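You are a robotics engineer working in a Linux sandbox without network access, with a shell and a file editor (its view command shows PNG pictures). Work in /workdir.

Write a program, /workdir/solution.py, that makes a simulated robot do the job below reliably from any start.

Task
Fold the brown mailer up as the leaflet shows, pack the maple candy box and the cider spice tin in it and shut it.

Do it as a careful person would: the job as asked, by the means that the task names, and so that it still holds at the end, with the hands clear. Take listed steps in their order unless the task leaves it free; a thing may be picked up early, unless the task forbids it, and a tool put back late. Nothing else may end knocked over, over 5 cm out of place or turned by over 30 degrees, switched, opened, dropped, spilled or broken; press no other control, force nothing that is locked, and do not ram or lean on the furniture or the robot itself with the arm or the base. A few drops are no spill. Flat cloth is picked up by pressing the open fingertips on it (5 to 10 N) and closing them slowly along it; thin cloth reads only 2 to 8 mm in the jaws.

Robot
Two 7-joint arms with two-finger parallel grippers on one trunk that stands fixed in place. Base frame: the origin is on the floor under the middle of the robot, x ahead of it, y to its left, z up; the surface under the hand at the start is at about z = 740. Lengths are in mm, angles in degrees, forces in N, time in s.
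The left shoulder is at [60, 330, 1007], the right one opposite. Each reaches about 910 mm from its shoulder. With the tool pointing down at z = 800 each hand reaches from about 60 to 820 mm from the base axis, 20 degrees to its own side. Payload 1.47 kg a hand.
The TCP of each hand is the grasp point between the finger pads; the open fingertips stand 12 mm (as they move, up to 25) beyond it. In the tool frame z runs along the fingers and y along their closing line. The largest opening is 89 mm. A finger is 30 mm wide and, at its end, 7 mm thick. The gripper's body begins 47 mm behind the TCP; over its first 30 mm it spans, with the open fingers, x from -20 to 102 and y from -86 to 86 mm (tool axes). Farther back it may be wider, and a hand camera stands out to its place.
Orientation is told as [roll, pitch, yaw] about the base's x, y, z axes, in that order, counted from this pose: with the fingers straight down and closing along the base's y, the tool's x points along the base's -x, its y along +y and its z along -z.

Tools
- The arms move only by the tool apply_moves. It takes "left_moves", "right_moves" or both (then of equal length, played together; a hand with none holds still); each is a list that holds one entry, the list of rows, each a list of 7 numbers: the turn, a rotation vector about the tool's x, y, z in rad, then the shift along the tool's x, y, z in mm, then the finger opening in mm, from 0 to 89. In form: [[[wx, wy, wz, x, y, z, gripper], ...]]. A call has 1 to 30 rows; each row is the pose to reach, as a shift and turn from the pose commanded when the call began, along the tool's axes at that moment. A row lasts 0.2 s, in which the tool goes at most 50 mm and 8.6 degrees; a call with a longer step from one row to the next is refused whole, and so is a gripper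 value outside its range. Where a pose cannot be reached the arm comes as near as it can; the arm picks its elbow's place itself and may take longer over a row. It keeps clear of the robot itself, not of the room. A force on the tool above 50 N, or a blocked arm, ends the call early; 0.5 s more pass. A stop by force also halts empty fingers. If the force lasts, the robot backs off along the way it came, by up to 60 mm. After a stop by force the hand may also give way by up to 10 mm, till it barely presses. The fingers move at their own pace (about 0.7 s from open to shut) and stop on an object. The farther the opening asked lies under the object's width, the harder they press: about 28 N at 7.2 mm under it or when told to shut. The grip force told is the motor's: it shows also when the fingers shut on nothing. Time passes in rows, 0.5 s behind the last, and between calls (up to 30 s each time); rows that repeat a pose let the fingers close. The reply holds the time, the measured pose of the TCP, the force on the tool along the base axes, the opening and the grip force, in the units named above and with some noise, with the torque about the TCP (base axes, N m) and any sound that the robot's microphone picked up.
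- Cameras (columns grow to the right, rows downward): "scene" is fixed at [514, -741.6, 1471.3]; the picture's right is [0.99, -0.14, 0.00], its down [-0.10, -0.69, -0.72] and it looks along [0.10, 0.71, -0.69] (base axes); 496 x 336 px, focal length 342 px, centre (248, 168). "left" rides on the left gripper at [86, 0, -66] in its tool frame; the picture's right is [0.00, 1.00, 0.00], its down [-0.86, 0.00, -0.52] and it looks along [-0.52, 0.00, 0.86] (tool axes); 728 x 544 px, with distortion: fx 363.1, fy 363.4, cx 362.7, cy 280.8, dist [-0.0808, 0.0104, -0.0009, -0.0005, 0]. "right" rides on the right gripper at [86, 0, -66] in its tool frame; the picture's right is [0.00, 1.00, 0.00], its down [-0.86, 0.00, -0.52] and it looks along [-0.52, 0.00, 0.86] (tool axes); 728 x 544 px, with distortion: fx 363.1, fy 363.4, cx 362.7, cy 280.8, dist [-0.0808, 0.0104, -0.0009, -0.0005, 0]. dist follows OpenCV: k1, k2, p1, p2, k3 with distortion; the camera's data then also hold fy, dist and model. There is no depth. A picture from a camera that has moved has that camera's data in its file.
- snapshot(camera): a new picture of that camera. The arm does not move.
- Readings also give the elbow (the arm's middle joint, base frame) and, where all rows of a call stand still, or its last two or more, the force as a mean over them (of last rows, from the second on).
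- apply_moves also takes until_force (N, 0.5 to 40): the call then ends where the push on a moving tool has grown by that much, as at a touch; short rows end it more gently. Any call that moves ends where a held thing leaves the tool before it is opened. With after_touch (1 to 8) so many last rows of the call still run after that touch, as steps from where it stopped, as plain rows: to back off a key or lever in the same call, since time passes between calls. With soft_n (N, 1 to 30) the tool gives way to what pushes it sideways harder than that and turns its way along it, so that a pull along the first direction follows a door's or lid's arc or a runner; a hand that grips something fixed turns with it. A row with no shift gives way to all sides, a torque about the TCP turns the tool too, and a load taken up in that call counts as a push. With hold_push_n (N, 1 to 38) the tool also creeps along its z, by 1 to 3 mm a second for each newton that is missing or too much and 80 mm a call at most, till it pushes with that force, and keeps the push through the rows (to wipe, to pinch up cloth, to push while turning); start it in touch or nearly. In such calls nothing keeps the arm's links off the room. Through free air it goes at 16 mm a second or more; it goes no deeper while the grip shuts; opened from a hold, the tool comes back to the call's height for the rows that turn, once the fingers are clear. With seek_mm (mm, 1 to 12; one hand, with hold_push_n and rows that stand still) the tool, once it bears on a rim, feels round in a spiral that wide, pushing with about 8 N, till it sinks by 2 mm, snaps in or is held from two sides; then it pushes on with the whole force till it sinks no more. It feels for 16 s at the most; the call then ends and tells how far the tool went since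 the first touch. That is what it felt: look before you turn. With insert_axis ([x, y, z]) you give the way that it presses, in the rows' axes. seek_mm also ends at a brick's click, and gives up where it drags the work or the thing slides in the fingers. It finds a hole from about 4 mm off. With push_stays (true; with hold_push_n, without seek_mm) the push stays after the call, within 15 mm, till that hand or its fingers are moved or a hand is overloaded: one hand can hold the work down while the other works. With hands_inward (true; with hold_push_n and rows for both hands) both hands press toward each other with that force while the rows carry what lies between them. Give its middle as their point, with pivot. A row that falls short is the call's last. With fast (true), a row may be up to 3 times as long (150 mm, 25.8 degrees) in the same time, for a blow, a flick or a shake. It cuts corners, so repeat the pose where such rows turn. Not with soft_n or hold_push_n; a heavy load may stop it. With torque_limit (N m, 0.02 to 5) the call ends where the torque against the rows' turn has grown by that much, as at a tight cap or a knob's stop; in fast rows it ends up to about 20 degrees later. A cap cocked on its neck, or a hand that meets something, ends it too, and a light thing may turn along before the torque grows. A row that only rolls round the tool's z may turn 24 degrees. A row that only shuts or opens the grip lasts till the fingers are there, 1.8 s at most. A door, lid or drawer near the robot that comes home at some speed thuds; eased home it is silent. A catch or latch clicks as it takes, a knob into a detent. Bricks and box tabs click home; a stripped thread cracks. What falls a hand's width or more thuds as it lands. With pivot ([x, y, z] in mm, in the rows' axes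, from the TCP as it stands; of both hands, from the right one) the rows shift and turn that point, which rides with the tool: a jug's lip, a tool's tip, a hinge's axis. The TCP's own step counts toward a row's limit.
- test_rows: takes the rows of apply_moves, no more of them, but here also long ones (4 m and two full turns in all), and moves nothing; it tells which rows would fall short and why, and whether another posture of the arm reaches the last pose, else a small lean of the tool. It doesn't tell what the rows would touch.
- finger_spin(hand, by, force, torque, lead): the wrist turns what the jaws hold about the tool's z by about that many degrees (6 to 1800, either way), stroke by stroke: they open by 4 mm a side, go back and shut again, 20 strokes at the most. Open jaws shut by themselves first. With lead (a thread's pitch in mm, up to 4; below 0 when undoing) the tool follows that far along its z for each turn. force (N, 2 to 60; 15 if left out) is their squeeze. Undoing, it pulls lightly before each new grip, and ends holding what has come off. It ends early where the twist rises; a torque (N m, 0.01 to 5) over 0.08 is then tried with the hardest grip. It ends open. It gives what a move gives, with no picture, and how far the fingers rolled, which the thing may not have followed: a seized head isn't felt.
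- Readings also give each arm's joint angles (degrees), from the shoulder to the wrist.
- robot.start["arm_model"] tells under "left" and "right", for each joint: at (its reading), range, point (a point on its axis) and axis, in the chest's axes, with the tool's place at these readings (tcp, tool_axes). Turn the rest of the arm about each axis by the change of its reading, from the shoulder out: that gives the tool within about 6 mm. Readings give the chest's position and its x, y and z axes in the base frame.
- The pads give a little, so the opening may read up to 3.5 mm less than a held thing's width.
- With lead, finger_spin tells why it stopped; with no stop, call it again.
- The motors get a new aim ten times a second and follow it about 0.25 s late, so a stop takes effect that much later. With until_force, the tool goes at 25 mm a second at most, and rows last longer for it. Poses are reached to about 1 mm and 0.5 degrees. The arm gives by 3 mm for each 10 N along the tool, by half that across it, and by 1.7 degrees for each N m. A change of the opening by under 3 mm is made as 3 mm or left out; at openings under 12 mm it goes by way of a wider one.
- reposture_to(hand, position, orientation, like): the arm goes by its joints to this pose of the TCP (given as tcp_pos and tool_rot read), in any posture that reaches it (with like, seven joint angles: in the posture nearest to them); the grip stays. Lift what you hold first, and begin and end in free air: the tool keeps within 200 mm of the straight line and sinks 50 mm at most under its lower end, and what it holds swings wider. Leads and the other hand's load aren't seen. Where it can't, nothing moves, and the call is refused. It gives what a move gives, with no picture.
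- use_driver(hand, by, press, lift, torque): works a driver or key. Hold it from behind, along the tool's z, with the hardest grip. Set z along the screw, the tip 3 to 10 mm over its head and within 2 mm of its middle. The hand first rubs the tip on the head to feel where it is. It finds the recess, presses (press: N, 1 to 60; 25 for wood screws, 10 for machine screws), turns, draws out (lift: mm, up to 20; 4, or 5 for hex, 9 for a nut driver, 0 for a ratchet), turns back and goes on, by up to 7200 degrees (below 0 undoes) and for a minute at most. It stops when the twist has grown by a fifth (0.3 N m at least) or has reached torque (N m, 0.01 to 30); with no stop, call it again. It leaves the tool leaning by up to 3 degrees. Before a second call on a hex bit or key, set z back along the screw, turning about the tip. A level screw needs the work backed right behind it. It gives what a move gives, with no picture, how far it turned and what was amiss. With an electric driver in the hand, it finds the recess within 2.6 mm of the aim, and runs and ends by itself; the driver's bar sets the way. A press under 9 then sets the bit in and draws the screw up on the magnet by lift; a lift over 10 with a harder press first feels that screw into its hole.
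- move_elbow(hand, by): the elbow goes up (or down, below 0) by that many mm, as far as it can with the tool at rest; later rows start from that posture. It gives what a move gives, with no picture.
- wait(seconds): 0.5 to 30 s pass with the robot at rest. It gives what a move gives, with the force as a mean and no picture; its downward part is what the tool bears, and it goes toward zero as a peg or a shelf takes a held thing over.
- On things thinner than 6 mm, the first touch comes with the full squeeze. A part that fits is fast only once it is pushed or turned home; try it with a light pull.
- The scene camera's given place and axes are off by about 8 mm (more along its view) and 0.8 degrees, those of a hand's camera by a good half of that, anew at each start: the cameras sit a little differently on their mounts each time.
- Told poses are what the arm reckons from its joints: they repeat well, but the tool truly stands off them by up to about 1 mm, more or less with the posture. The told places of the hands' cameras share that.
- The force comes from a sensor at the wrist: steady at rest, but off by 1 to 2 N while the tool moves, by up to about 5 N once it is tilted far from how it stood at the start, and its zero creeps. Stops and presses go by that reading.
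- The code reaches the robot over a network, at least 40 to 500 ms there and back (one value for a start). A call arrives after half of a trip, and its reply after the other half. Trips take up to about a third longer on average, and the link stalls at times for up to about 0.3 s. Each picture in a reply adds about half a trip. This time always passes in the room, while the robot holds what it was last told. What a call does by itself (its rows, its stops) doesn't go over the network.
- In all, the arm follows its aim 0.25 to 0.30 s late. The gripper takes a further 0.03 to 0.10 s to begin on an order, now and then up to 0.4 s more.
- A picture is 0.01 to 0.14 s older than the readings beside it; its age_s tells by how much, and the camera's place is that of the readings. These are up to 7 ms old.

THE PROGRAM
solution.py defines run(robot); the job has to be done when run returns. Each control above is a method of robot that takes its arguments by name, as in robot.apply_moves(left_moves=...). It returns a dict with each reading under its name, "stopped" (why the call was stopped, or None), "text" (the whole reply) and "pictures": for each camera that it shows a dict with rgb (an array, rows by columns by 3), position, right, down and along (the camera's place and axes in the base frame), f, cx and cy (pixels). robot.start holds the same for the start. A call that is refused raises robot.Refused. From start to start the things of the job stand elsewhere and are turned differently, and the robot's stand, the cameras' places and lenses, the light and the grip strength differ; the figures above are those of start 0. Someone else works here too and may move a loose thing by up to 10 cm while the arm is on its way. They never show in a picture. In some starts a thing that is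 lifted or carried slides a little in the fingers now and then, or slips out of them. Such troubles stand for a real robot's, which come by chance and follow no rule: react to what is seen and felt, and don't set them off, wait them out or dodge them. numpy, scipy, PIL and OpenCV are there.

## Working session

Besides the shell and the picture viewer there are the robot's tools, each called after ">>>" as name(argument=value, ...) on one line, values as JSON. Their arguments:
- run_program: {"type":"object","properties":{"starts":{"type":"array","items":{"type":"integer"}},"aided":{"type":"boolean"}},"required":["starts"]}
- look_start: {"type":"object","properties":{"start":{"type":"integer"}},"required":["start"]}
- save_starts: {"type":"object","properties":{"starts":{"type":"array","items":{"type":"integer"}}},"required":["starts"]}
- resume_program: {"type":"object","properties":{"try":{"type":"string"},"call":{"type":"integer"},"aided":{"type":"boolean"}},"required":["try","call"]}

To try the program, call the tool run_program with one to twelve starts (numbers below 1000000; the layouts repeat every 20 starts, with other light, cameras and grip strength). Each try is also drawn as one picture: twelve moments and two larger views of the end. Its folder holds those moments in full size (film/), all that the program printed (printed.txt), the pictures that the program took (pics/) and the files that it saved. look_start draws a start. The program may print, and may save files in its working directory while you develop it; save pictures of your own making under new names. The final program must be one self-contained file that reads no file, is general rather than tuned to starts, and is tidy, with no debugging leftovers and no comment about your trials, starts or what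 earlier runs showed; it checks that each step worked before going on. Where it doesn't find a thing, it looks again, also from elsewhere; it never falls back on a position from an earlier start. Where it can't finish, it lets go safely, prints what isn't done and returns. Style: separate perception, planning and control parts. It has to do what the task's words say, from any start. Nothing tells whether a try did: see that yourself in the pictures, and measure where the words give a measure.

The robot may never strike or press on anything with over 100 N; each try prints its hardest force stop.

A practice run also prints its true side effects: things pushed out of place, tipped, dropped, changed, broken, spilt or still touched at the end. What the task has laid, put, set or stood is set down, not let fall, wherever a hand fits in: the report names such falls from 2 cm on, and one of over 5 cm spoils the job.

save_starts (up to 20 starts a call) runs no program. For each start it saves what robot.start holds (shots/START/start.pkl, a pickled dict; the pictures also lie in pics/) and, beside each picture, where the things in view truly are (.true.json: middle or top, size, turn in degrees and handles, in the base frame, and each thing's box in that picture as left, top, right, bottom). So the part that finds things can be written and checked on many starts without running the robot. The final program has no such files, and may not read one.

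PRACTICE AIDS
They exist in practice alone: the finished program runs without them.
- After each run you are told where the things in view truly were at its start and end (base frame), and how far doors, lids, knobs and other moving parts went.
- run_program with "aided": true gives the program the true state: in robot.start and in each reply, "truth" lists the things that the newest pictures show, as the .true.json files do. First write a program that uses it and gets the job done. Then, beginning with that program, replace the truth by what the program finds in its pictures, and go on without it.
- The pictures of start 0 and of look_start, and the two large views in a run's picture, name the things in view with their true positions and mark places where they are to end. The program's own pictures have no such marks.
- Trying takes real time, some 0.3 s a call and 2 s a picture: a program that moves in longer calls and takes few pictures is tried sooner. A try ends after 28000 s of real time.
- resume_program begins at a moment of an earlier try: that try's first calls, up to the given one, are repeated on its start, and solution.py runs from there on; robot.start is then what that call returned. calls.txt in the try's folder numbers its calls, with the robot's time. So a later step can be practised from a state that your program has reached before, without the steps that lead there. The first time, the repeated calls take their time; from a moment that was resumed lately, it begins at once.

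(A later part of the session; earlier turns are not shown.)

>>> run_program(starts=[2,3,7,9], aided=true)

```text
start 2: the program ran to its end; ended at 417 s after 157 calls; force stops 1, the hardest at 52 N; side effects: none; picture: runs/037_start2/film.png
truly, at the start (base frame, mm): brown mailer middle [551.0, -70.0, 741.0], turned -101.0 degrees; maple candy box middle [539.0, 315.0, 748.0], turned -125.0 degrees; brown mailer inside top [555.0, -71.0, 743.0], turned -101.0 degrees; cider spice tin middle [528.0, -388.0, 748.0], turned -126.0 degrees; brown mailer right inner wall middle [513.0, -260.0, 741.0], turned to 0.0 degrees (shut 90.0, open 0.0); brown mailer right wall top middle [520.0, -228.0, 741.0], turned to 0.0 degrees (shut 90.0, open 0.0); brown mailer right outer wall middle [526.0, -196.0, 741.0], turned to -0.0 degrees (shut 90.0, open 0.0); brown mailer right front ear middle [447.0, -171.0, 741.0], turned to -0.0 degrees (shut 90.0, open 0.0); brown mailer right back ear middle [608.0, -203.0, 741.0], turned to 0.0 degrees (shut 90.0, open 0.0); brown mailer left front ear middle [494.0, 62.0, 741.0], turned to -0.0 degrees (shut 90.0, open 0.0); brown mailer left wall top middle [583.0, 87.0, 741.0], turned to 0.0 degrees (shut 90.0, open 0.0); brown mailer left inner wall middle [589.0, 119.0, 741.0], turned to 0.0 degrees (shut 90.0, open 0.0); brown mailer left outer wall middle [576.0, 55.0, 741.0], turned to -0.0 degrees (shut 90.0, open 0.0); brown mailer front wall middle [470.0, -54.0, 741.0], turned to 0.0 degrees (shut 90.0, open 0.0); brown mailer right lid wing middle [693.0, -209.0, 741.0], turned to 0.0 degrees (shut 90.0, open 0.0); brown mailer back wall middle [633.0, -87.0, 741.0], turned to -0.0 degrees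 (shut 90.0, open 0.0)
truly, at the end (base frame, mm): brown mailer middle [425.0, 12.0, 741.0], turned -94.0 degrees; maple candy box middle [539.0, 315.0, 748.0], turned -125.0 degrees; brown mailer inside top [429.0, 12.0, 743.0], turned -94.0 degrees; cider spice tin middle [528.0, -388.0, 748.0], turned -126.0 degrees; brown mailer right inner wall middle [417.0, -96.0, 811.0], turned to 35.3 degrees (shut 90.0, open 0.0); brown mailer left lid wing middle [507.0, 112.0, 852.0], turned to 34.1 degrees (shut 90.0, open 0.0); brown mailer right lid wing middle [491.0, -97.0, 853.0], turned to 36.3 degrees (shut 90.0, open 0.0); brown mailer right wall top middle [416.0, -121.0, 791.0], turned to 57.8 degrees (shut 90.0, open 0.0); brown mailer right front ear middle [381.0, -78.0, 774.0], turned to 93.4 degrees (shut 90.0, open 0.0); brown mailer left front ear middle [395.0, 110.0, 774.0], turned to 90.1 degrees (shut 90.0, open 0.0); brown mailer right outer wall middle [417.0, -104.0, 765.0], turned to 51.9 degrees (shut 90.0, open 0.0); brown mailer left back ear middle [471.0, 104.0, 775.0], turned to 90.1 degrees (shut 90.0, open 0.0); brown mailer lid middle [511.0, 6.0, 848.0], turned to -1.2 degrees (shut 90.0, open 0.0); brown mailer tuck flap middle [533.0, 5.0, 923.0], turned to 1.0 degrees (shut 90.0, open 0.0); brown mailer front wall middle [365.0, 17.0, 770.0], turned to 76.7 degrees (shut 90.0, open 0.0); brown mailer left outer wall middle [434.0, 140.0, 742.0], turned to 0.4 degrees (shut 90.0, open 0.0)
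truly, parts that move: brown mailer right inner wall turns from 90 (shut) to 0 (open) degrees: 0 at the start, 0 to 67.1 on the way, 35.3 at the end; brown mailer right wall top turns from 90 (shut) to 0 (open) degrees: 0 at the start, 0 to 98.1 on the way, 57.8 at the end; brown mailer right outer wall turns from 90 (shut) to 0 (open) degrees: -0 at the start, -0 to 90.8 on the way, 51.9 at the end; brown mailer right front ear turns from 90 (shut) to 0 (open) degrees: -0 at the start, -0 to 165.7 on the way, 93.4 at the end; brown mailer right back ear turns from 90 (shut) to 0 (open) degrees: 0 at the start, 0 to 172 on the way, 98.2 at the end; brown mailer left front ear turns from 90 (shut) to 0 (open) degrees: -0 at the start, -0 to 152.6 on the way, 90.1 at the end; brown mailer left wall top turns from 90 (shut) to 0 (open) degrees: 0 at the start, 0 to 0 on the way, 0 at the end; brown mailer left inner wall turns from 90 (shut) to 0 (open) degrees: 0 at the start, 0 to 0 on the way, 0 at the end
  cal True [550.5 -70.7 -11.4] [-0.7 -0.3 -0. ] edge [391.6   0.   -0.1]
  34 MOVED brown [-2.  0.  7.] to [420.0, -12.0, 749.0]
  108 fit q0.74 ev88 [424.   -9.6  -1.6] e[-0.  -0.6 -0.5] BW74/68 RO47 CRUTCH
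  NOTE 119 ['stopped in row 10 (right hand): the force on the tool passed its limit at 52 N (the readings are from after the stop)']
Trying to lock the right wall: a move was stopped: stopped in row 10 (right hand): the force on the tool passed its limit at 52 N (the readings are from after the stop); the commanded pose is now the measured one.
  130 fit q0.72 ev176 [425.8  -1.8  -1.1] e[-0.5  0.7 -0.1] FW77 LFE91/90 BW71 RFE100/88 RBE92/88 LBE92/91 RO55/56 RT28/49 RI73/31 CRUTCH
  144 fit q0.56 ev-16 [424.  -10.5  -0.9] e[ 0.  -8.5  0.2] FW91/92 BW93/89 CRUTCH
  NOTE 150 ['stopped in row 2 (right hand): the held thing left the tool']
Trying to lock the right wall: the right hand found nothing to press on.
FAILED at 6 lock the right wall 152
  156 MOVED brown [ 1. 12.  1.] to [425.0, 11.0, 742.0]

start 3: the program ran to its end; ended at 658 s after 337 calls; force stops 2, the hardest at 53 N; side effects: none; picture: runs/037_start3/film.png
truly, at the start (base frame, mm): brown mailer middle [528.0, -148.0, 741.0], turned -96.0 degrees; maple candy box middle [554.0, 262.0, 748.0], turned -92.0 degrees; brown mailer inside top [532.0, -148.0, 743.0], turned -96.0 degrees; cider spice tin middle [552.0, -414.0, 748.0], turned -131.0 degrees; brown mailer right front ear middle [434.0, -257.0, 741.0], turned to -0.0 degrees (shut 90.0, open 0.0); brown mailer right outer wall middle [515.0, -275.0, 741.0], turned to -0.0 degrees (shut 90.0, open 0.0); brown mailer right wall top middle [512.0, -308.0, 741.0], turned to 0.0 degrees (shut 90.0, open 0.0); brown mailer right inner wall middle [508.0, -340.0, 741.0], turned to 0.0 degrees (shut 90.0, open 0.0); brown mailer right back ear middle [598.0, -274.0, 741.0], turned to 0.0 degrees (shut 90.0, open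 0.0); brown mailer front wall middle [445.0, -139.0, 741.0], turned to 0.0 degrees (shut 90.0, open 0.0); brown mailer back wall middle [611.0, -156.0, 741.0], turned to -0.0 degrees (shut 90.0, open 0.0); brown mailer right lid wing middle [682.0, -273.0, 741.0], turned to 0.0 degrees (shut 90.0, open 0.0); brown mailer left front ear middle [459.0, -21.0, 741.0], turned to -0.0 degrees (shut 90.0, open 0.0); brown mailer lid middle [693.0, -164.0, 741.0], turned to -0.0 degrees (shut 90.0, open 0.0); brown mailer left outer wall middle [541.0, -20.0, 741.0], turned to -0.0 degrees (shut 90.0, open 0.0); brown mailer left inner wall middle [548.0, 45.0, 741.0], turned to 0.0 degrees (shut 90.0, open 0.0)
truly, at the end (base frame, mm): brown mailer middle [477.0, 60.0, 741.0], turned -91.0 degrees; maple candy box middle [477.0, 61.0, 751.0], turned -92.0 degrees; brown mailer inside top [481.0, 60.0, 743.0], turned -91.0 degrees; cider spice tin middle [552.0, -444.0, 748.0], turned -134.0 degrees; brown mailer tuck flap middle [613.0, 57.0, 885.0], turned to 64.3 degrees (shut 90.0, open 0.0); brown mailer left lid wing middle [564.0, 143.0, 848.0], turned to 96.1 degrees (shut 90.0, open 0.0); brown mailer lid middle [574.0, 58.0, 830.0], turned to -55.9 degrees (shut 90.0, open 0.0); brown mailer right lid wing middle [560.0, -27.0, 848.0], turned to 96.1 degrees (shut 90.0, open 0.0); brown mailer left wall top middle [480.0, 155.0, 800.0], turned to 90.9 degrees (shut 90.0, open 0.0); brown mailer back wall middle [531.0, 59.0, 771.0], turned to 90.4 degrees (shut 90.0, open 0.0); brown mailer left inner wall middle [479.0, 151.0, 771.0], turned to 88.4 degrees (shut 90.0, open 0.0); brown mailer right wall top middle [475.0, -35.0, 800.0], turned to 90.5 degrees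 (shut 90.0, open 0.0); brown mailer left outer wall middle [480.0, 159.0, 771.0], turned to 89.5 degrees (shut 90.0, open 0.0); brown mailer right back ear middle [505.0, -36.0, 769.0], turned to 89.5 degrees (shut 90.0, open 0.0); brown mailer right outer wall middle [475.0, -38.0, 771.0], turned to 89.5 degrees (shut 90.0, open 0.0); brown mailer front wall middle [423.0, 61.0, 771.0], turned to 90.4 degrees (shut 90.0, open 0.0)
truly, parts that move: brown mailer right front ear turns from 90 (shut) to 0 (open) degrees: -0 at the start, -0 to 164.5 on the way, 89.5 at the end; brown mailer right outer wall turns from 90 (shut) to 0 (open) degrees: -0 at the start, -0 to 90.6 on the way, 89.5 at the end; brown mailer right wall top turns from 90 (shut) to 0 (open) degrees: 0 at the start, 0 to 98.4 on the way, 90.5 at the end; brown mailer right inner wall turns from 90 (shut) to 0 (open) degrees: 0 at the start, 0 to 98.9 on the way, 88.8 at the end; brown mailer right back ear turns from 90 (shut) to 0 (open) degrees: 0 at the start, 0 to 151.3 on the way, 89.5 at the end; brown mailer front wall turns from 90 (shut) to 0 (open) degrees: 0 at the start, -1.1 to 132.1 on the way, 90.4 at the end; brown mailer back wall turns from 90 (shut) to 0 (open) degrees: -0 at the start, -0.4 to 130.5 on the way, 90.4 at the end; brown mailer right lid wing turns from 90 (shut) to 0 (open) degrees: 0 at the start, 0 to 163 on the way, 96.1 at the end
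  cal True [ 527.  -147.5   -6.2] [-1.2  0.1 -0.4] edge [392.1   0.   -0.4]
  38 MOVED brown [-1.  0.  7.] to [420.0, -13.0, 749.0]
  77 fit q0.49 ev-11 [424.6 -13.4  -5.1] e[ 0.2 -0.3 -0. ] FW81/66 LBE89/90 LFE99/95 CRUTCH
  NOTE 123 ['stopped in row 8 (right hand): the force on the tool passed its limit at 52 N (the readings are from after the stop)']
Trying to lock the right wall: a move was stopped: stopped in row 8 (right hand): the force on the tool passed its limit at 52 N (the readings are from after the stop); the commanded pose is now the measured one.
  NOTE 125 ['stopped in row 1 (right hand): the held thing left the tool']
  127 MOVED brown [-1.  9.  0.] to [430.0, 3.0, 741.0]
  133 fit q0.78 ev250 [430.4   2.8  -4.7] e[ 0.1 -0.2 -0.7] RBE92/88 BW73 FW78 LBE91/90 RO55/55 RFE93/88 LFE92/91 RT31/61 RI60/22 CRUTCH
  147 fit q0.78 ev195 [427.8   3.1  -5.6] e[ 0.5  0.2 -0.7] BW83/88 FW93/92 CRUTCH
  161 MOVED brown [-27.  58.   0.] to [404.0, 64.0, 741.0]
  163 fit q0.14 ev-688 [436.7   7.3   0.1] e[ 32.3 -56.5  17. ] CRUTCH
  168 MOVED brown [4. 1. 6.] to [408.0, 65.0, 747.0]
  168 MOVED maple [4. 0. 0.] to [558.0, 262.0, 748.0]
  169 MOVED brown [13.  2. -6.] to [421.0, 67.0, 741.0]
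  NOTE 188 ['stopped in row 7 (left hand): the force on the tool passed its limit at 53 N (the readings are from after the stop)']
Trying to lock the left wall: a move was stopped: stopped in row 7 (left hand): the force on the tool passed its limit at 53 N (the readings are from after the stop); the commanded pose is now the measured one.
  NOTE 189 ['stopped in row 2 (left hand): the held thing left the tool']
  198 fit q0.73 ev140 [422.6  60.8  -1.2] e[-1.1 -0.8 -0.2] LBE90 LFE89/89 LO48/79 LT36/73 LI66/26 CRUTCH
  NOTE 213 ['stopped in row 21 (left hand): the held thing left the tool']
  302 packed maple False [ 0.9  1.7 11. ]
Trying to pack the maple candy box: the maple candy box is not to be seen in the mailer.
  314 packed maple False [ 0.8  1.5 11. ]
  320 maple None
  323 maple None
  325 maple None
  327 maple None
  329 maple None
  331 maple None
  333 maple None
  335 maple None
  337 maple None
Trying to pack the maple candy box: the maple candy box is not to be seen.
FAILED at 12 pack the maple candy box 337

start 7: the program ran to its end; ended at 506 s after 228 calls; force stops 2, the hardest at 56 N; side effects: none; picture: runs/037_start7/film.png
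truly, at the start (base frame, mm): brown mailer middle [581.0, -79.0, 741.0], turned -113.0 degrees; maple candy box middle [533.0, 194.0, 748.0], turned 167.0 degrees; brown mailer inside top [585.0, -81.0, 743.0], turned -113.0 degrees; cider spice tin middle [530.0, -454.0, 748.0], turned 59.0 degrees; brown mailer right inner wall middle [505.0, -257.0, 741.0], turned to 0.0 degrees (shut 90.0, open 0.0); brown mailer right wall top middle [518.0, -227.0, 741.0], turned to 0.0 degrees (shut 90.0, open 0.0); brown mailer right back ear middle [610.0, -220.0, 741.0], turned to 0.0 degrees (shut 90.0, open 0.0); brown mailer right outer wall middle [531.0, -197.0, 741.0], turned to -0.0 degrees (shut 90.0, open 0.0); brown mailer right lid wing middle [691.0, -244.0, 741.0], turned to 0.0 degrees (shut 90.0, open 0.0); brown mailer right front ear middle [459.0, -156.0, 741.0], turned to -0.0 degrees (shut 90.0, open 0.0); brown mailer back wall middle [658.0, -112.0, 741.0], turned to -0.0 degrees (shut 90.0, open 0.0); brown mailer lid middle [733.0, -144.0, 741.0], turned to -0.0 degrees (shut 90.0, open 0.0); brown mailer front wall middle [505.0, -46.0, 741.0], turned to 0.0 degrees (shut 90.0, open 0.0); brown mailer left front ear middle [552.0, 62.0, 741.0], turned to -0.0 degrees (shut 90.0, open 0.0); brown mailer tuck flap middle [805.0, -175.0, 741.0], turned to -0.0 degrees (shut 90.0, open 0.0); brown mailer left outer wall middle [631.0, 39.0, 741.0], turned to -0.0 degrees (shut 90.0, open 0.0)
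truly, at the end (base frame, mm): brown mailer middle [421.0, -13.0, 741.0], turned -90.0 degrees; maple candy box middle [532.0, 263.0, 748.0], turned 167.0 degrees; brown mailer inside top [425.0, -13.0, 743.0], turned -90.0 degrees; cider spice tin middle [530.0, -454.0, 748.0], turned 59.0 degrees; brown mailer left lid wing middle [458.0, 78.0, 854.0], turned to 80.2 degrees (shut 90.0, open 0.0); brown mailer tuck flap middle [481.0, -13.0, 931.0], turned to 1.0 degrees (shut 90.0, open 0.0); brown mailer lid middle [479.0, -13.0, 853.0], turned to 0.6 degrees (shut 90.0, open 0.0); brown mailer right lid wing middle [466.0, -116.0, 854.0], turned to 40.6 degrees (shut 90.0, open 0.0); brown mailer left inner wall middle [421.0, 60.0, 803.0], turned to 30.4 degrees (shut 90.0, open 0.0); brown mailer left wall top middle [421.0, 91.0, 802.0], turned to 68.4 degrees (shut 90.0, open 0.0); brown mailer right wall top middle [422.0, -108.0, 801.0], turned to 87.6 degrees (shut 90.0, open 0.0); brown mailer left outer wall middle [421.0, 90.0, 771.0], turned to 81.4 degrees (shut 90.0, open 0.0); brown mailer left front ear middle [391.0, 82.0, 769.0], turned to 89.8 degrees (shut 90.0, open 0.0); brown mailer right inner wall middle [422.0, -104.0, 772.0], turned to 91.7 degrees (shut 90.0, open 0.0); brown mailer right outer wall middle [422.0, -111.0, 771.0], turned to 89.5 degrees (shut 90.0, open 0.0); brown mailer back wall middle [477.0, -13.0, 771.0], turned to 87.6 degrees (shut 90.0, open 0.0)
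truly, parts that move: brown mailer right inner wall turns from 90 (shut) to 0 (open) degrees: 0 at the start, 0 to 108.5 on the way, 91.7 at the end; brown mailer right wall top turns from 90 (shut) to 0 (open) degrees: 0 at the start, 0 to 87.7 on the way, 87.6 at the end; brown mailer right back ear turns from 90 (shut) to 0 (open) degrees: 0 at the start, 0 to 171.7 on the way, 89.6 at the end; brown mailer right outer wall turns from 90 (shut) to 0 (open) degrees: -0 at the start, -0 to 90.9 on the way, 89.5 at the end; brown mailer right lid wing turns from 90 (shut) to 0 (open) degrees: 0 at the start, 0 to 160.6 on the way, 40.6 at the end; brown mailer right front ear turns from 90 (shut) to 0 (open) degrees: -0 at the start, -0 to 166.1 on the way, 89.5 at the end; brown mailer back wall turns from 90 (shut) to 0 (open) degrees: -0 at the start, -0.4 to 130.5 on the way, 87.6 at the end; brown mailer lid turns from 90 (shut) to 0 (open) degrees: -0 at the start, -9.1 to 6.7 on the way, 0.6 at the end
  cal True [579.7 -79.6 -23.2] [-1.5 -0.6 -0.1] edge [390.8   0.   -0.1]
Trying to lock the right wall: the tabs did not click home.
  144 fit q0.80 ev243 [417.4  -9.8  -1.6] e[-1.   0.2 -0.6] FW78 RBE90/85 RO52/52 RFE100/89 BW75 LBE91/90 LFE91/90 RT33/43 RI59/49 CRUTCH
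  NOTE 199 ['stopped in row 9 (left hand): the force on the tool passed its limit at 56 N (the readings are from after the stop)']
Trying to lock the left wall: a move was stopped: stopped in row 9 (left hand): the force on the tool passed its limit at 56 N (the readings are from after the stop); the commanded pose is now the measured one.
  208 fit q0.69 ev55 [419.3 -10.3   0.8] e[-1.  -1.3 -0.2] LBE91 LFE87/90 LO48/83 LT36/68 LI67/30 CRUTCH
  NOTE 225 ['stopped in row 4 (left hand): the force on the tool passed its limit at 55 N (the readings are from after the stop)']
Trying to lock the left wall: a move was stopped: stopped in row 4 (left hand): the force on the tool passed its limit at 55 N (the readings are from after the stop); the commanded pose is now the measured one.
FAILED at 7 lock the left wall 225

start 9: the program ran to its end; ended at 429 s after 188 calls; force stops 1, the hardest at 51 N; side effects: none; picture: runs/037_start9/film.png
truly, at the start (base frame, mm): brown mailer middle [606.0, -49.0, 741.0], turned -72.0 degrees; maple candy box middle [577.0, 345.0, 748.0], turned 55.0 degrees; brown mailer inside top [610.0, -48.0, 743.0], turned -72.0 degrees; cider spice tin middle [612.0, -355.0, 748.0], turned -67.0 degrees; brown mailer right front ear middle [565.0, -187.0, 741.0], turned to -0.0 degrees (shut 90.0, open 0.0); brown mailer front wall middle [527.0, -75.0, 741.0], turned to 0.0 degrees (shut 90.0, open 0.0); brown mailer left inner wall middle [547.0, 135.0, 741.0], turned to 0.0 degrees (shut 90.0, open 0.0); brown mailer left front ear middle [492.0, 39.0, 741.0], turned to -0.0 degrees (shut 90.0, open 0.0); brown mailer left wall top middle [557.0, 104.0, 741.0], turned to 0.0 degrees (shut 90.0, open 0.0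); brown mailer left outer wall middle [567.0, 73.0, 741.0], turned to -0.0 degrees (shut 90.0, open 0.0); brown mailer right outer wall middle [646.0, -171.0, 741.0], turned to -0.0 degrees (shut 90.0, open 0.0); brown mailer right wall top middle [656.0, -202.0, 741.0], turned to 0.0 degrees (shut 90.0, open 0.0); brown mailer left back ear middle [648.0, 89.0, 741.0], turned to 0.0 degrees (shut 90.0, open 0.0); brown mailer right inner wall middle [666.0, -233.0, 741.0], turned to 0.0 degrees (shut 90.0, open 0.0); brown mailer right back ear middle [721.0, -137.0, 741.0], turned to 0.0 degrees (shut 90.0, open 0.0); brown mailer back wall middle [686.0, -23.0, 741.0], turned to -0.0 degrees (shut 90.0, open 0.0)
truly, at the end (base frame, mm): brown mailer middle [531.0, 74.0, 743.0], turned -94.0 degrees; maple candy box middle [577.0, 345.0, 748.0], turned 55.0 degrees; brown mailer inside top [535.0, 74.0, 744.0], turned -94.0 degrees; cider spice tin middle [612.0, -355.0, 748.0], turned -67.0 degrees; brown mailer right lid wing middle [554.0, -24.0, 852.0], turned to 69.6 degrees (shut 90.0, open 0.0); brown mailer right wall top middle [525.0, -22.0, 801.0], turned to 86.1 degrees (shut 90.0, open 0.0); brown mailer right front ear middle [494.0, -19.0, 770.0], turned to 89.5 degrees (shut 90.0, open 0.0); brown mailer right outer wall middle [524.0, -25.0, 771.0], turned to 89.5 degrees (shut 90.0, open 0.0); brown mailer right inner wall middle [525.0, -17.0, 772.0], turned to 93.2 degrees (shut 90.0, open 0.0); brown mailer left lid wing middle [574.0, 173.0, 855.0], turned to 40.6 degrees (shut 90.0, open 0.0); brown mailer right back ear middle [555.0, -23.0, 770.0], turned to 89.5 degrees (shut 90.0, open 0.0); brown mailer tuck flap middle [575.0,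 68.0, 932.0], turned to 1.0 degrees (shut 90.0, open 0.0); brown mailer lid middle [581.0, 69.0, 854.0], turned to 4.7 degrees (shut 90.0, open 0.0); brown mailer front wall middle [477.0, 77.0, 772.0], turned to 89.6 degrees (shut 90.0, open 0.0); brown mailer back wall middle [585.0, 70.0, 773.0], turned to 89.7 degrees (shut 90.0, open 0.0); brown mailer left front ear middle [507.0, 171.0, 773.0], turned to 89.1 degrees (shut 90.0, open 0.0)
truly, parts that move: brown mailer right front ear turns from 90 (shut) to 0 (open) degrees: -0 at the start, -0 to 162.3 on the way, 89.5 at the end; brown mailer front wall turns from 90 (shut) to 0 (open) degrees: 0 at the start, -1.2 to 133.6 on the way, 89.6 at the end; brown mailer left inner wall turns from 90 (shut) to 0 (open) degrees: 0 at the start, -1.4 to 0 on the way, -1.4 at the end; brown mailer left front ear turns from 90 (shut) to 0 (open) degrees: -0 at the start, -0 to 152.6 on the way, 89.1 at the end; brown mailer left wall top turns from 90 (shut) to 0 (open) degrees: 0 at the start, -1.3 to 0 on the way, -1.3 at the end; brown mailer left outer wall turns from 90 (shut) to 0 (open) degrees: -0 at the start, -2 to 0.7 on the way, -2 at the end; brown mailer right outer wall turns from 90 (shut) to 0 (open) degrees: -0 at the start, -0 to 90.7 on the way, 89.5 at the end; brown mailer right wall top turns from 90 (shut) to 0 (open) degrees: 0 at the start, 0 to 91.7 on the way, 86.1 at the end
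  cal True [606.7 -49.4  17.9] [ 0.3 -0.6 -0.2] edge [442.5   0.    0. ]
  34 MOVED brown [-1.  0.  7.] to [471.0, -10.0, 749.0]
  111 MOVED brown [15.  7. -1.] to [483.0, -2.0, 741.0]
  112 MOVED brown [-8. -7.  2.] to [475.0, -9.0, 743.0]
  116 MOVED brown [1. 7. 0.] to [475.0, -2.0, 742.0]
  NOTE 119 ['stopped in row 8 (right hand): the force on the tool passed its limit at 51 N (the readings are from after the stop)']
Trying to lock the right wall: a move was stopped: stopped in row 8 (right hand): the force on the tool passed its limit at 51 N (the readings are from after the stop); the commanded pose is now the measured one.
  130 fit q0.79 ev241 [480.2  -2.8   0.4] e[0.7 0.7 0.4] LFE90/89 FW79 BW75 RFE89/88 RO55/56 LBE92/92 RBE94/88 RT29/56 RI58/24 CRUTCH
  142 MOVED brown [ 1. 12.  0.] to [482.0, 11.0, 741.0]
  144 fit q0.65 ev90 [483.3  -0.2   0.4] e[  1.2 -11.7   0.1] LFE92/106 FW87/90 BW91/83 LBE93/106 CRUTCH
Freeing the left hand: the left hand fell short of its aim.
  159 MOVED brown [28. 33.  0.] to [511.0, 45.0, 741.0]
  161 fit q0.34 ev-504 [489.7  23.2   0.2] e[-21.7 -21.8 -16.8] LFE104/89 LBE105/92 CRUTCH
  166 MOVED brown [26.  8.  3.] to [537.0, 53.0, 744.0]
  167 MOVED brown [-32.  -3.  -3.] to [505.0, 50.0, 741.0]
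  173 fit q0.59 ev-61 [488.2  49.9  -0.3] e[-16.9   0.    2.7] CRUTCH
Trying to lock the left wall: the box did not follow the hand.
  186 MOVED brown [20. 12. 66.] to [525.0, 62.0, 807.0]
Trying to lock the left wall: the right wall is not between the fingers.
FAILED at 7 lock the left wall 186
  187 MOVED brown [2. 8. 2.] to [527.0, 70.0, 809.0]
  188 MOVED brown [  4.   4. -66.] to [531.0, 74.0, 743.0]
```

```bash
cd /workdir; cat > dev/lg.sh <<'E'
#!/bin/bash
# lg.sh RUN from to : log lines by call number, short
awk -v a=$2 -v b=$3 '{n=$1+0} n>=a && n<=b && $2!="repos"' /workdir/runs/$1/log.txt | sed 's/ apply//; s/\[ */[/g; s/  */ /g; s/stopped in row//; s/(the readings are from after the stop)//; s/the force on the tool passed its limit at//' | cut -c1-${4:-150}
E
chmod +x dev/lg.sh; dev/lg.sh 037_start2 56 121; echo; dev/lg.sh 037_start3 66 77;  dev/lg.sh 037_start3 114 124
```

```text
56 l[-24.3 59.7 33.6] F[-3.3 -0.1 1. ] w0.0 FW130 BW73
57 wait l[-23.6 59.8 34. ] F[-3. 0.6 1. ] w0.0 r[22.7 -46.5 3.6] F[1.6 -0.4 23.8] w0.0 FW130 BW73
58 l[-135.3 59.5 98.2] F[-0.1 0.1 0.2] w0.0 FW77 BW73
59 l[-135. 60.1 130.7] F[0.2 0. 0.5] w0.0 FW77 BW73
 62 fit q0.70 ev109 [421.3 -8.7 -3.4] e[-0.5 0.3 -0.2] FW79/77
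64 l[37.9 72. 35.5] F[0.2 2.7 1.1] w0.0 FW77 BW68 LBE153 LW88
65 wait l[38.1 71.8 35.4] F[0.3 2.1 0.5] w0.0 r[21. -47.4 3.6] F[1.7 -1.1 24.1] w0.0 FW77 BW68 LBE153 LW88
66 l[-0.6 179.9 48.5] F[0.2 -0.1 0.4] w0.0 FW77 BW74 LBE91
67 l[-34.7 69.8 34.2] F[1.1 0.8 0.9] w0.0 FW69 BW74 LFE153 LBE91
68 wait l[-34.6 69.9 34.2] F[0.8 0.7 1. ] w0.0 r[20.9 -47.4 3.6] F[1.6 -0.9 24.1] w0.0 FW69 BW74 LFE152 LBE91
69 l[0. 180.5 47.9] F[0.1 0. 0.4] w0.0 FW69 BW74 LFE90 LBE91
70 l[-0.6 180.2 130.4] F[0.3 -0.2 0.4] w0.0 FW69 BW74 LBE91 LW51
 73 fit q0.65 ev75 [421.7 -8.7 -3.9] e[-0.4 1.1 -0.3] LBE90/91 LFE90/90
74 l[-10.4 155.2 199.9] F[0. 0.5 0.2] w0.0 FW69 BW74 LFE90 LBE91 LW51
75 r[17.7 -49.6 10.2] F[0.2 0.1 -0.2] w0.0 FW69 BW73 LFE90 LBE91 LW51
76 r[17.5 -49.5 130.5] F[0.1 -0.1 -0.2] w0.0 FW69 BW73 TF1 LFE90 LBE91 LW51
78 l[1.4 48.1 69.9] F[0.4 0. 1. ] w0.0 FW69 BW73 TF1 LFE90 LBE91 LW51
79 l[1.4 48.7 8.5] F[0.1 0.4 0.5] w0.0 FW69 BW73 LFE90 LBE91 LW51
80 l[1.6 48.3 4.2] F[-1.8 1.9 7.1] w0.0 FW69 BW73 LFE90 LBE91 LW51
81 l[1.6 48.3 4. ] F[0.6 1.3 24.2] w0.0 FW69 BW73 LFE90 LBE91 LW51
 83 fit q0.77 ev148 [420.5 -10.8 -3.7] e[-0.5 -0. -0.2]
85 r[37.4 -72.7 35. ] F[-2.1 -4.1 2. ] w0.0 FW69 BW83 LFE90 LBE91 LW51 RBE172 RW82
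86 wait l[2.5 50.5 4. ] F[0.5 1.4 24.5] w0.0 r[37.3 -72.6 34.8] F[-0.7 -3.4 1.3] w0.0 FW69 BW83 LFE90 LBE91 LW51 RBE172 RW82
87 r[0.7 -179.2 48. ] F[-0.3 0. -0.8] w0.0 FW69 BW75 LFE90 LBE91 LW51 RBE102
88 r[-39.2 -68.8 33.5] F[0.8 -0.2 -0.5] w0.0 FW62 BW74 LFE90 LBE91 LW51 RFE166 RBE102
89 wait l[4. 52.3 3.8] F[2.3 4.3 25.9] w0.0 r[-39.3 -68.9 33.5] F[0.5 -0.5 -0.2] w0.0 FW62 BW74 LFE90 LBE91 LW51 RFE166 RBE102
90 r[0.3 -178.2 47.5] F[-0.1 -0.1 -0.9] w0.0 FW62 BW74 LFE90 LBE91 LW51 RFE98 RBE102
91 r[0.9 -179.3 129.5] F[-0.1 0. -0.8] w0.0 FW62 BW74 LFE90 LBE91 LW51 RBE102 RW47
 94 fit q0.78 ev139 [424.5 -8.8 -1.5] e[0.4 -0.3 -0. ] RFE97/98 RBE102/102
96 r[-110.3 -62.4 129.7] F[0. 0. 0.] w0.0 FW62 BW75 LID1 LFE90 LBE91 LW51 RFE98 RBE102
97 r[-98.4 -62. 42.3] F[0.2 0.1 0.2] w0.0 FW77 BW75 LID1 LFE90 LBE91 LW51 RFE98 RBE102
98 r[-98.6 -61.7 129.3] F[0.1 0.3 0. ] w0.0 FW77 BW75 LID1 LFE90 LBE91 LW51 RFE98 RBE102 RW47
 101 fit q0.75 ev121 [424.1 -9. -1.6] e[-0. -0. -0.2] FW78/77 BW76/75
103 r[-12.4 -158.2 90.2] F[-0.5 -0.9 -0.1] w0.0 FW77 BW75 LFE90 LBE91 LW51 RFE98 RO59 RT7 RI6 RW47
104 r[-3.4 -237.5 62. ] F[0. 0. -0.7] w0.0 FW77 BW68 LFE90 LBE91 LW51 RO45 RT1 RI1
105 r[-3.9 -238.1 130.3] F[0.4 0.2 -0.2] w0.0 FW77 BW68 LFE90 LBE91 LW51 RFE98 RBE102 RI1
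 108 fit q0.74 ev88 [424. -9.6 -1.6] e[-0. -0.6 -0.5] BW74/68 RO47 CRUTCH
109 l[-0.9 49.9 11. ] F[0.2 0.6 0.7] w0.0 FW77 BW68 LFE90 LBE91 LW51 RFE98 RBE102 RW50
110 l[0.2 95.5 28.8] F[0.1 0.7 0.5] w3.2 FW77 BW68 LFE89 LBE89 LW51 RT1 RI1 RW50
111 l[3. 93.6 8.1] F[-9. 6.5 29. ] w3.2 FW93 BW88 LID-3 LFE90 LBE90 LW23 RI1 RW50
112 l[0.2 95.4 9.9] F[0. 0.6 0.2] w3.2 FW92 BW89 LID-4 LFE90 LBE90 LW20 RI1 RW50
 114 fit q0.79 ev197 [422.7 -7.9 -1.7] e[0.6 0.1 -0.6] FW90/92 BW86/89 LBE94/90
116 r[-6.1 -64. 84.2] F[0.8 -3. 1.8] w0.0 LID-3 LFE93 LBE93 LW34 RFE103 RBE102 RO91 RT49 RI13 RW162
117 r[2.4 -80.4 36.7] F[-6.8 -6.2 29.2] w39.3 FW90 LFE90 LBE90 LW30 RFE102 RBE98 RO91 RT81 RI52 RW84
118 wait l[1.8 94.6 11.5] F[2.2 1.3 0.7] w3.2 r[3.3 -79.8 36.5] F[-4.5 -4.4 27.5] w39.3 FW90 LFE90 LBE90 LW31 RFE102 RBE98 RO91 RT81 RI52 RW84
119 r[5.8 -81.2 35.2] F[-0.8 -1.7 4.1] w34.5 [' 10 (right hand):  52 N '] FW88 LFE91 LBE91 LW34 RFE98 RBE95 RO91 RT84 RI57 RW81
120 l[3.2 95.6 12.5] F[0.4 1. 0.4] w14.8 FW83 LFE90 LBE91 LW34 RFE95 RBE95 RO91 RT84 RI56 RW80
121 l[2.6 95. 129.8] F[0.3 0.4 0.6] w14.8 FW83 BW83 LID1 LFE90 LBE91 LW34 RFE95 RBE95 RO90 RT84 RI56 RW80

 66 fit q0.72 ev121 [419.3 -12.7 -3.5] e[-2.3 -1.7 -0.3] FW80/78
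68 l[38.7 71.6 34.5] F[-0.4 1.6 1.6] w0.0 FW78 BW70 LBE153 LW91
69 wait l[38.5 71.7 34.3] F[-0.5 1.1 0.7] w0.0 r[22.1 -44.8 3.7] F[1.3 -1.4 24.1] w0.0 FW78 BW70 LBE153 LW90
70 l[0.1 181. 47.9] F[-0.1 -0.7 -0.6] w0.0 FW78 BW74 LBE90
71 l[-33.7 69.1 34.2] F[0.5 0. 0.5] w0.0 FW66 BW73 LFE162 LBE90
72 wait l[-33.6 69.2 34.3] F[0.4 -0.9 0.9] w0.0 r[22.6 -45.5 3.9] F[2.2 -2.4 24.1] w0.0 FW66 BW73 LFE161 LBE90
73 l[-0.1 180.2 47.9] F[0.1 -1.3 -0.2] w0.0 FW66 BW73 LFE95 LBE90
74 l[-0.3 180.2 130.6] F[-0.1 -0.7 0.2] w0.0 FW66 BW73 LBE90 LW52
 77 fit q0.49 ev-11 [424.6 -13.4 -5.1] e[0.2 -0.3 -0. ] FW81/66 LBE89/90 LFE99/95 CRUTCH
114 l[0.7 94.3 25.4] F[-0.2 0. 0.3] w3.2 FW78 BW68 LFE90 LBE91 LW52 RT1 RI1 RW51
115 l[2.1 92.7 6.2] F[-7.6 4.9 25.4] w3.2 FW93 BW89 LID-3 LFE90 LBE90 LW23 RI1 RW51
116 l[-0.3 94.8 8.2] F[0. 0. 0.3] w2.8 FW92 BW89 LID-3 LFE90 LBE90 LW22 RI1 RW51
 118 fit q0.81 ev190 [423.6 -10.3 -4.8] e[0.6 0.2 -0.9] BW85/89 FW92/92 LFE96/90
120 r[-5.1 -63.5 84.2] F[0.1 -2. 1.7] w0.0 LID-4 LFE92 LBE92 LW34 RFE97 RBE96 RO91 RT50 RI13 RW163
121 r[1.9 -80.8 36.9] F[-7.5 -5.9 31.5] w39.2 FW90 LFE90 LBE90 LW28 RFE97 RBE94 RO91 RT98 RI32 RW86
122 wait l[1.9 94.6 8.7] F[2.6 -0.1 0.4] w2.8 r[2.9 -80.1 36.7] F[-5.8 -4.5 29.8] w39.2 FW90 LFE90 LBE90 LW29 RFE97 RBE92 RO90 RT98 RI32 RW86
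123 r[5.5 -80.8 37.1] F[-0.9 -0.8 5.3] w35.6 [' 8 (right hand):  52 N '] FW90 LFE90 LBE90 LW28 RFE96 RBE92 RO90 RT97 RI38 RW83
124 l[3.1 94.5 7.7] F[-0.2 0.1 -0.1] w14.8 FW86 LFE91 LBE90 LW37 RFE93 RBE90 RO90 RT97 RI40 RW78
```

```bash
cd /workdir; ls; wc -l src/*
```

```text
dev
pics
runs
shots
solution.py
src
start0
  141 src/a_geometry.py
  427 src/b_perception.py
  404 src/c_planning.py
  213 src/d_control.py
  476 src/e_job.py
 1661 total
```

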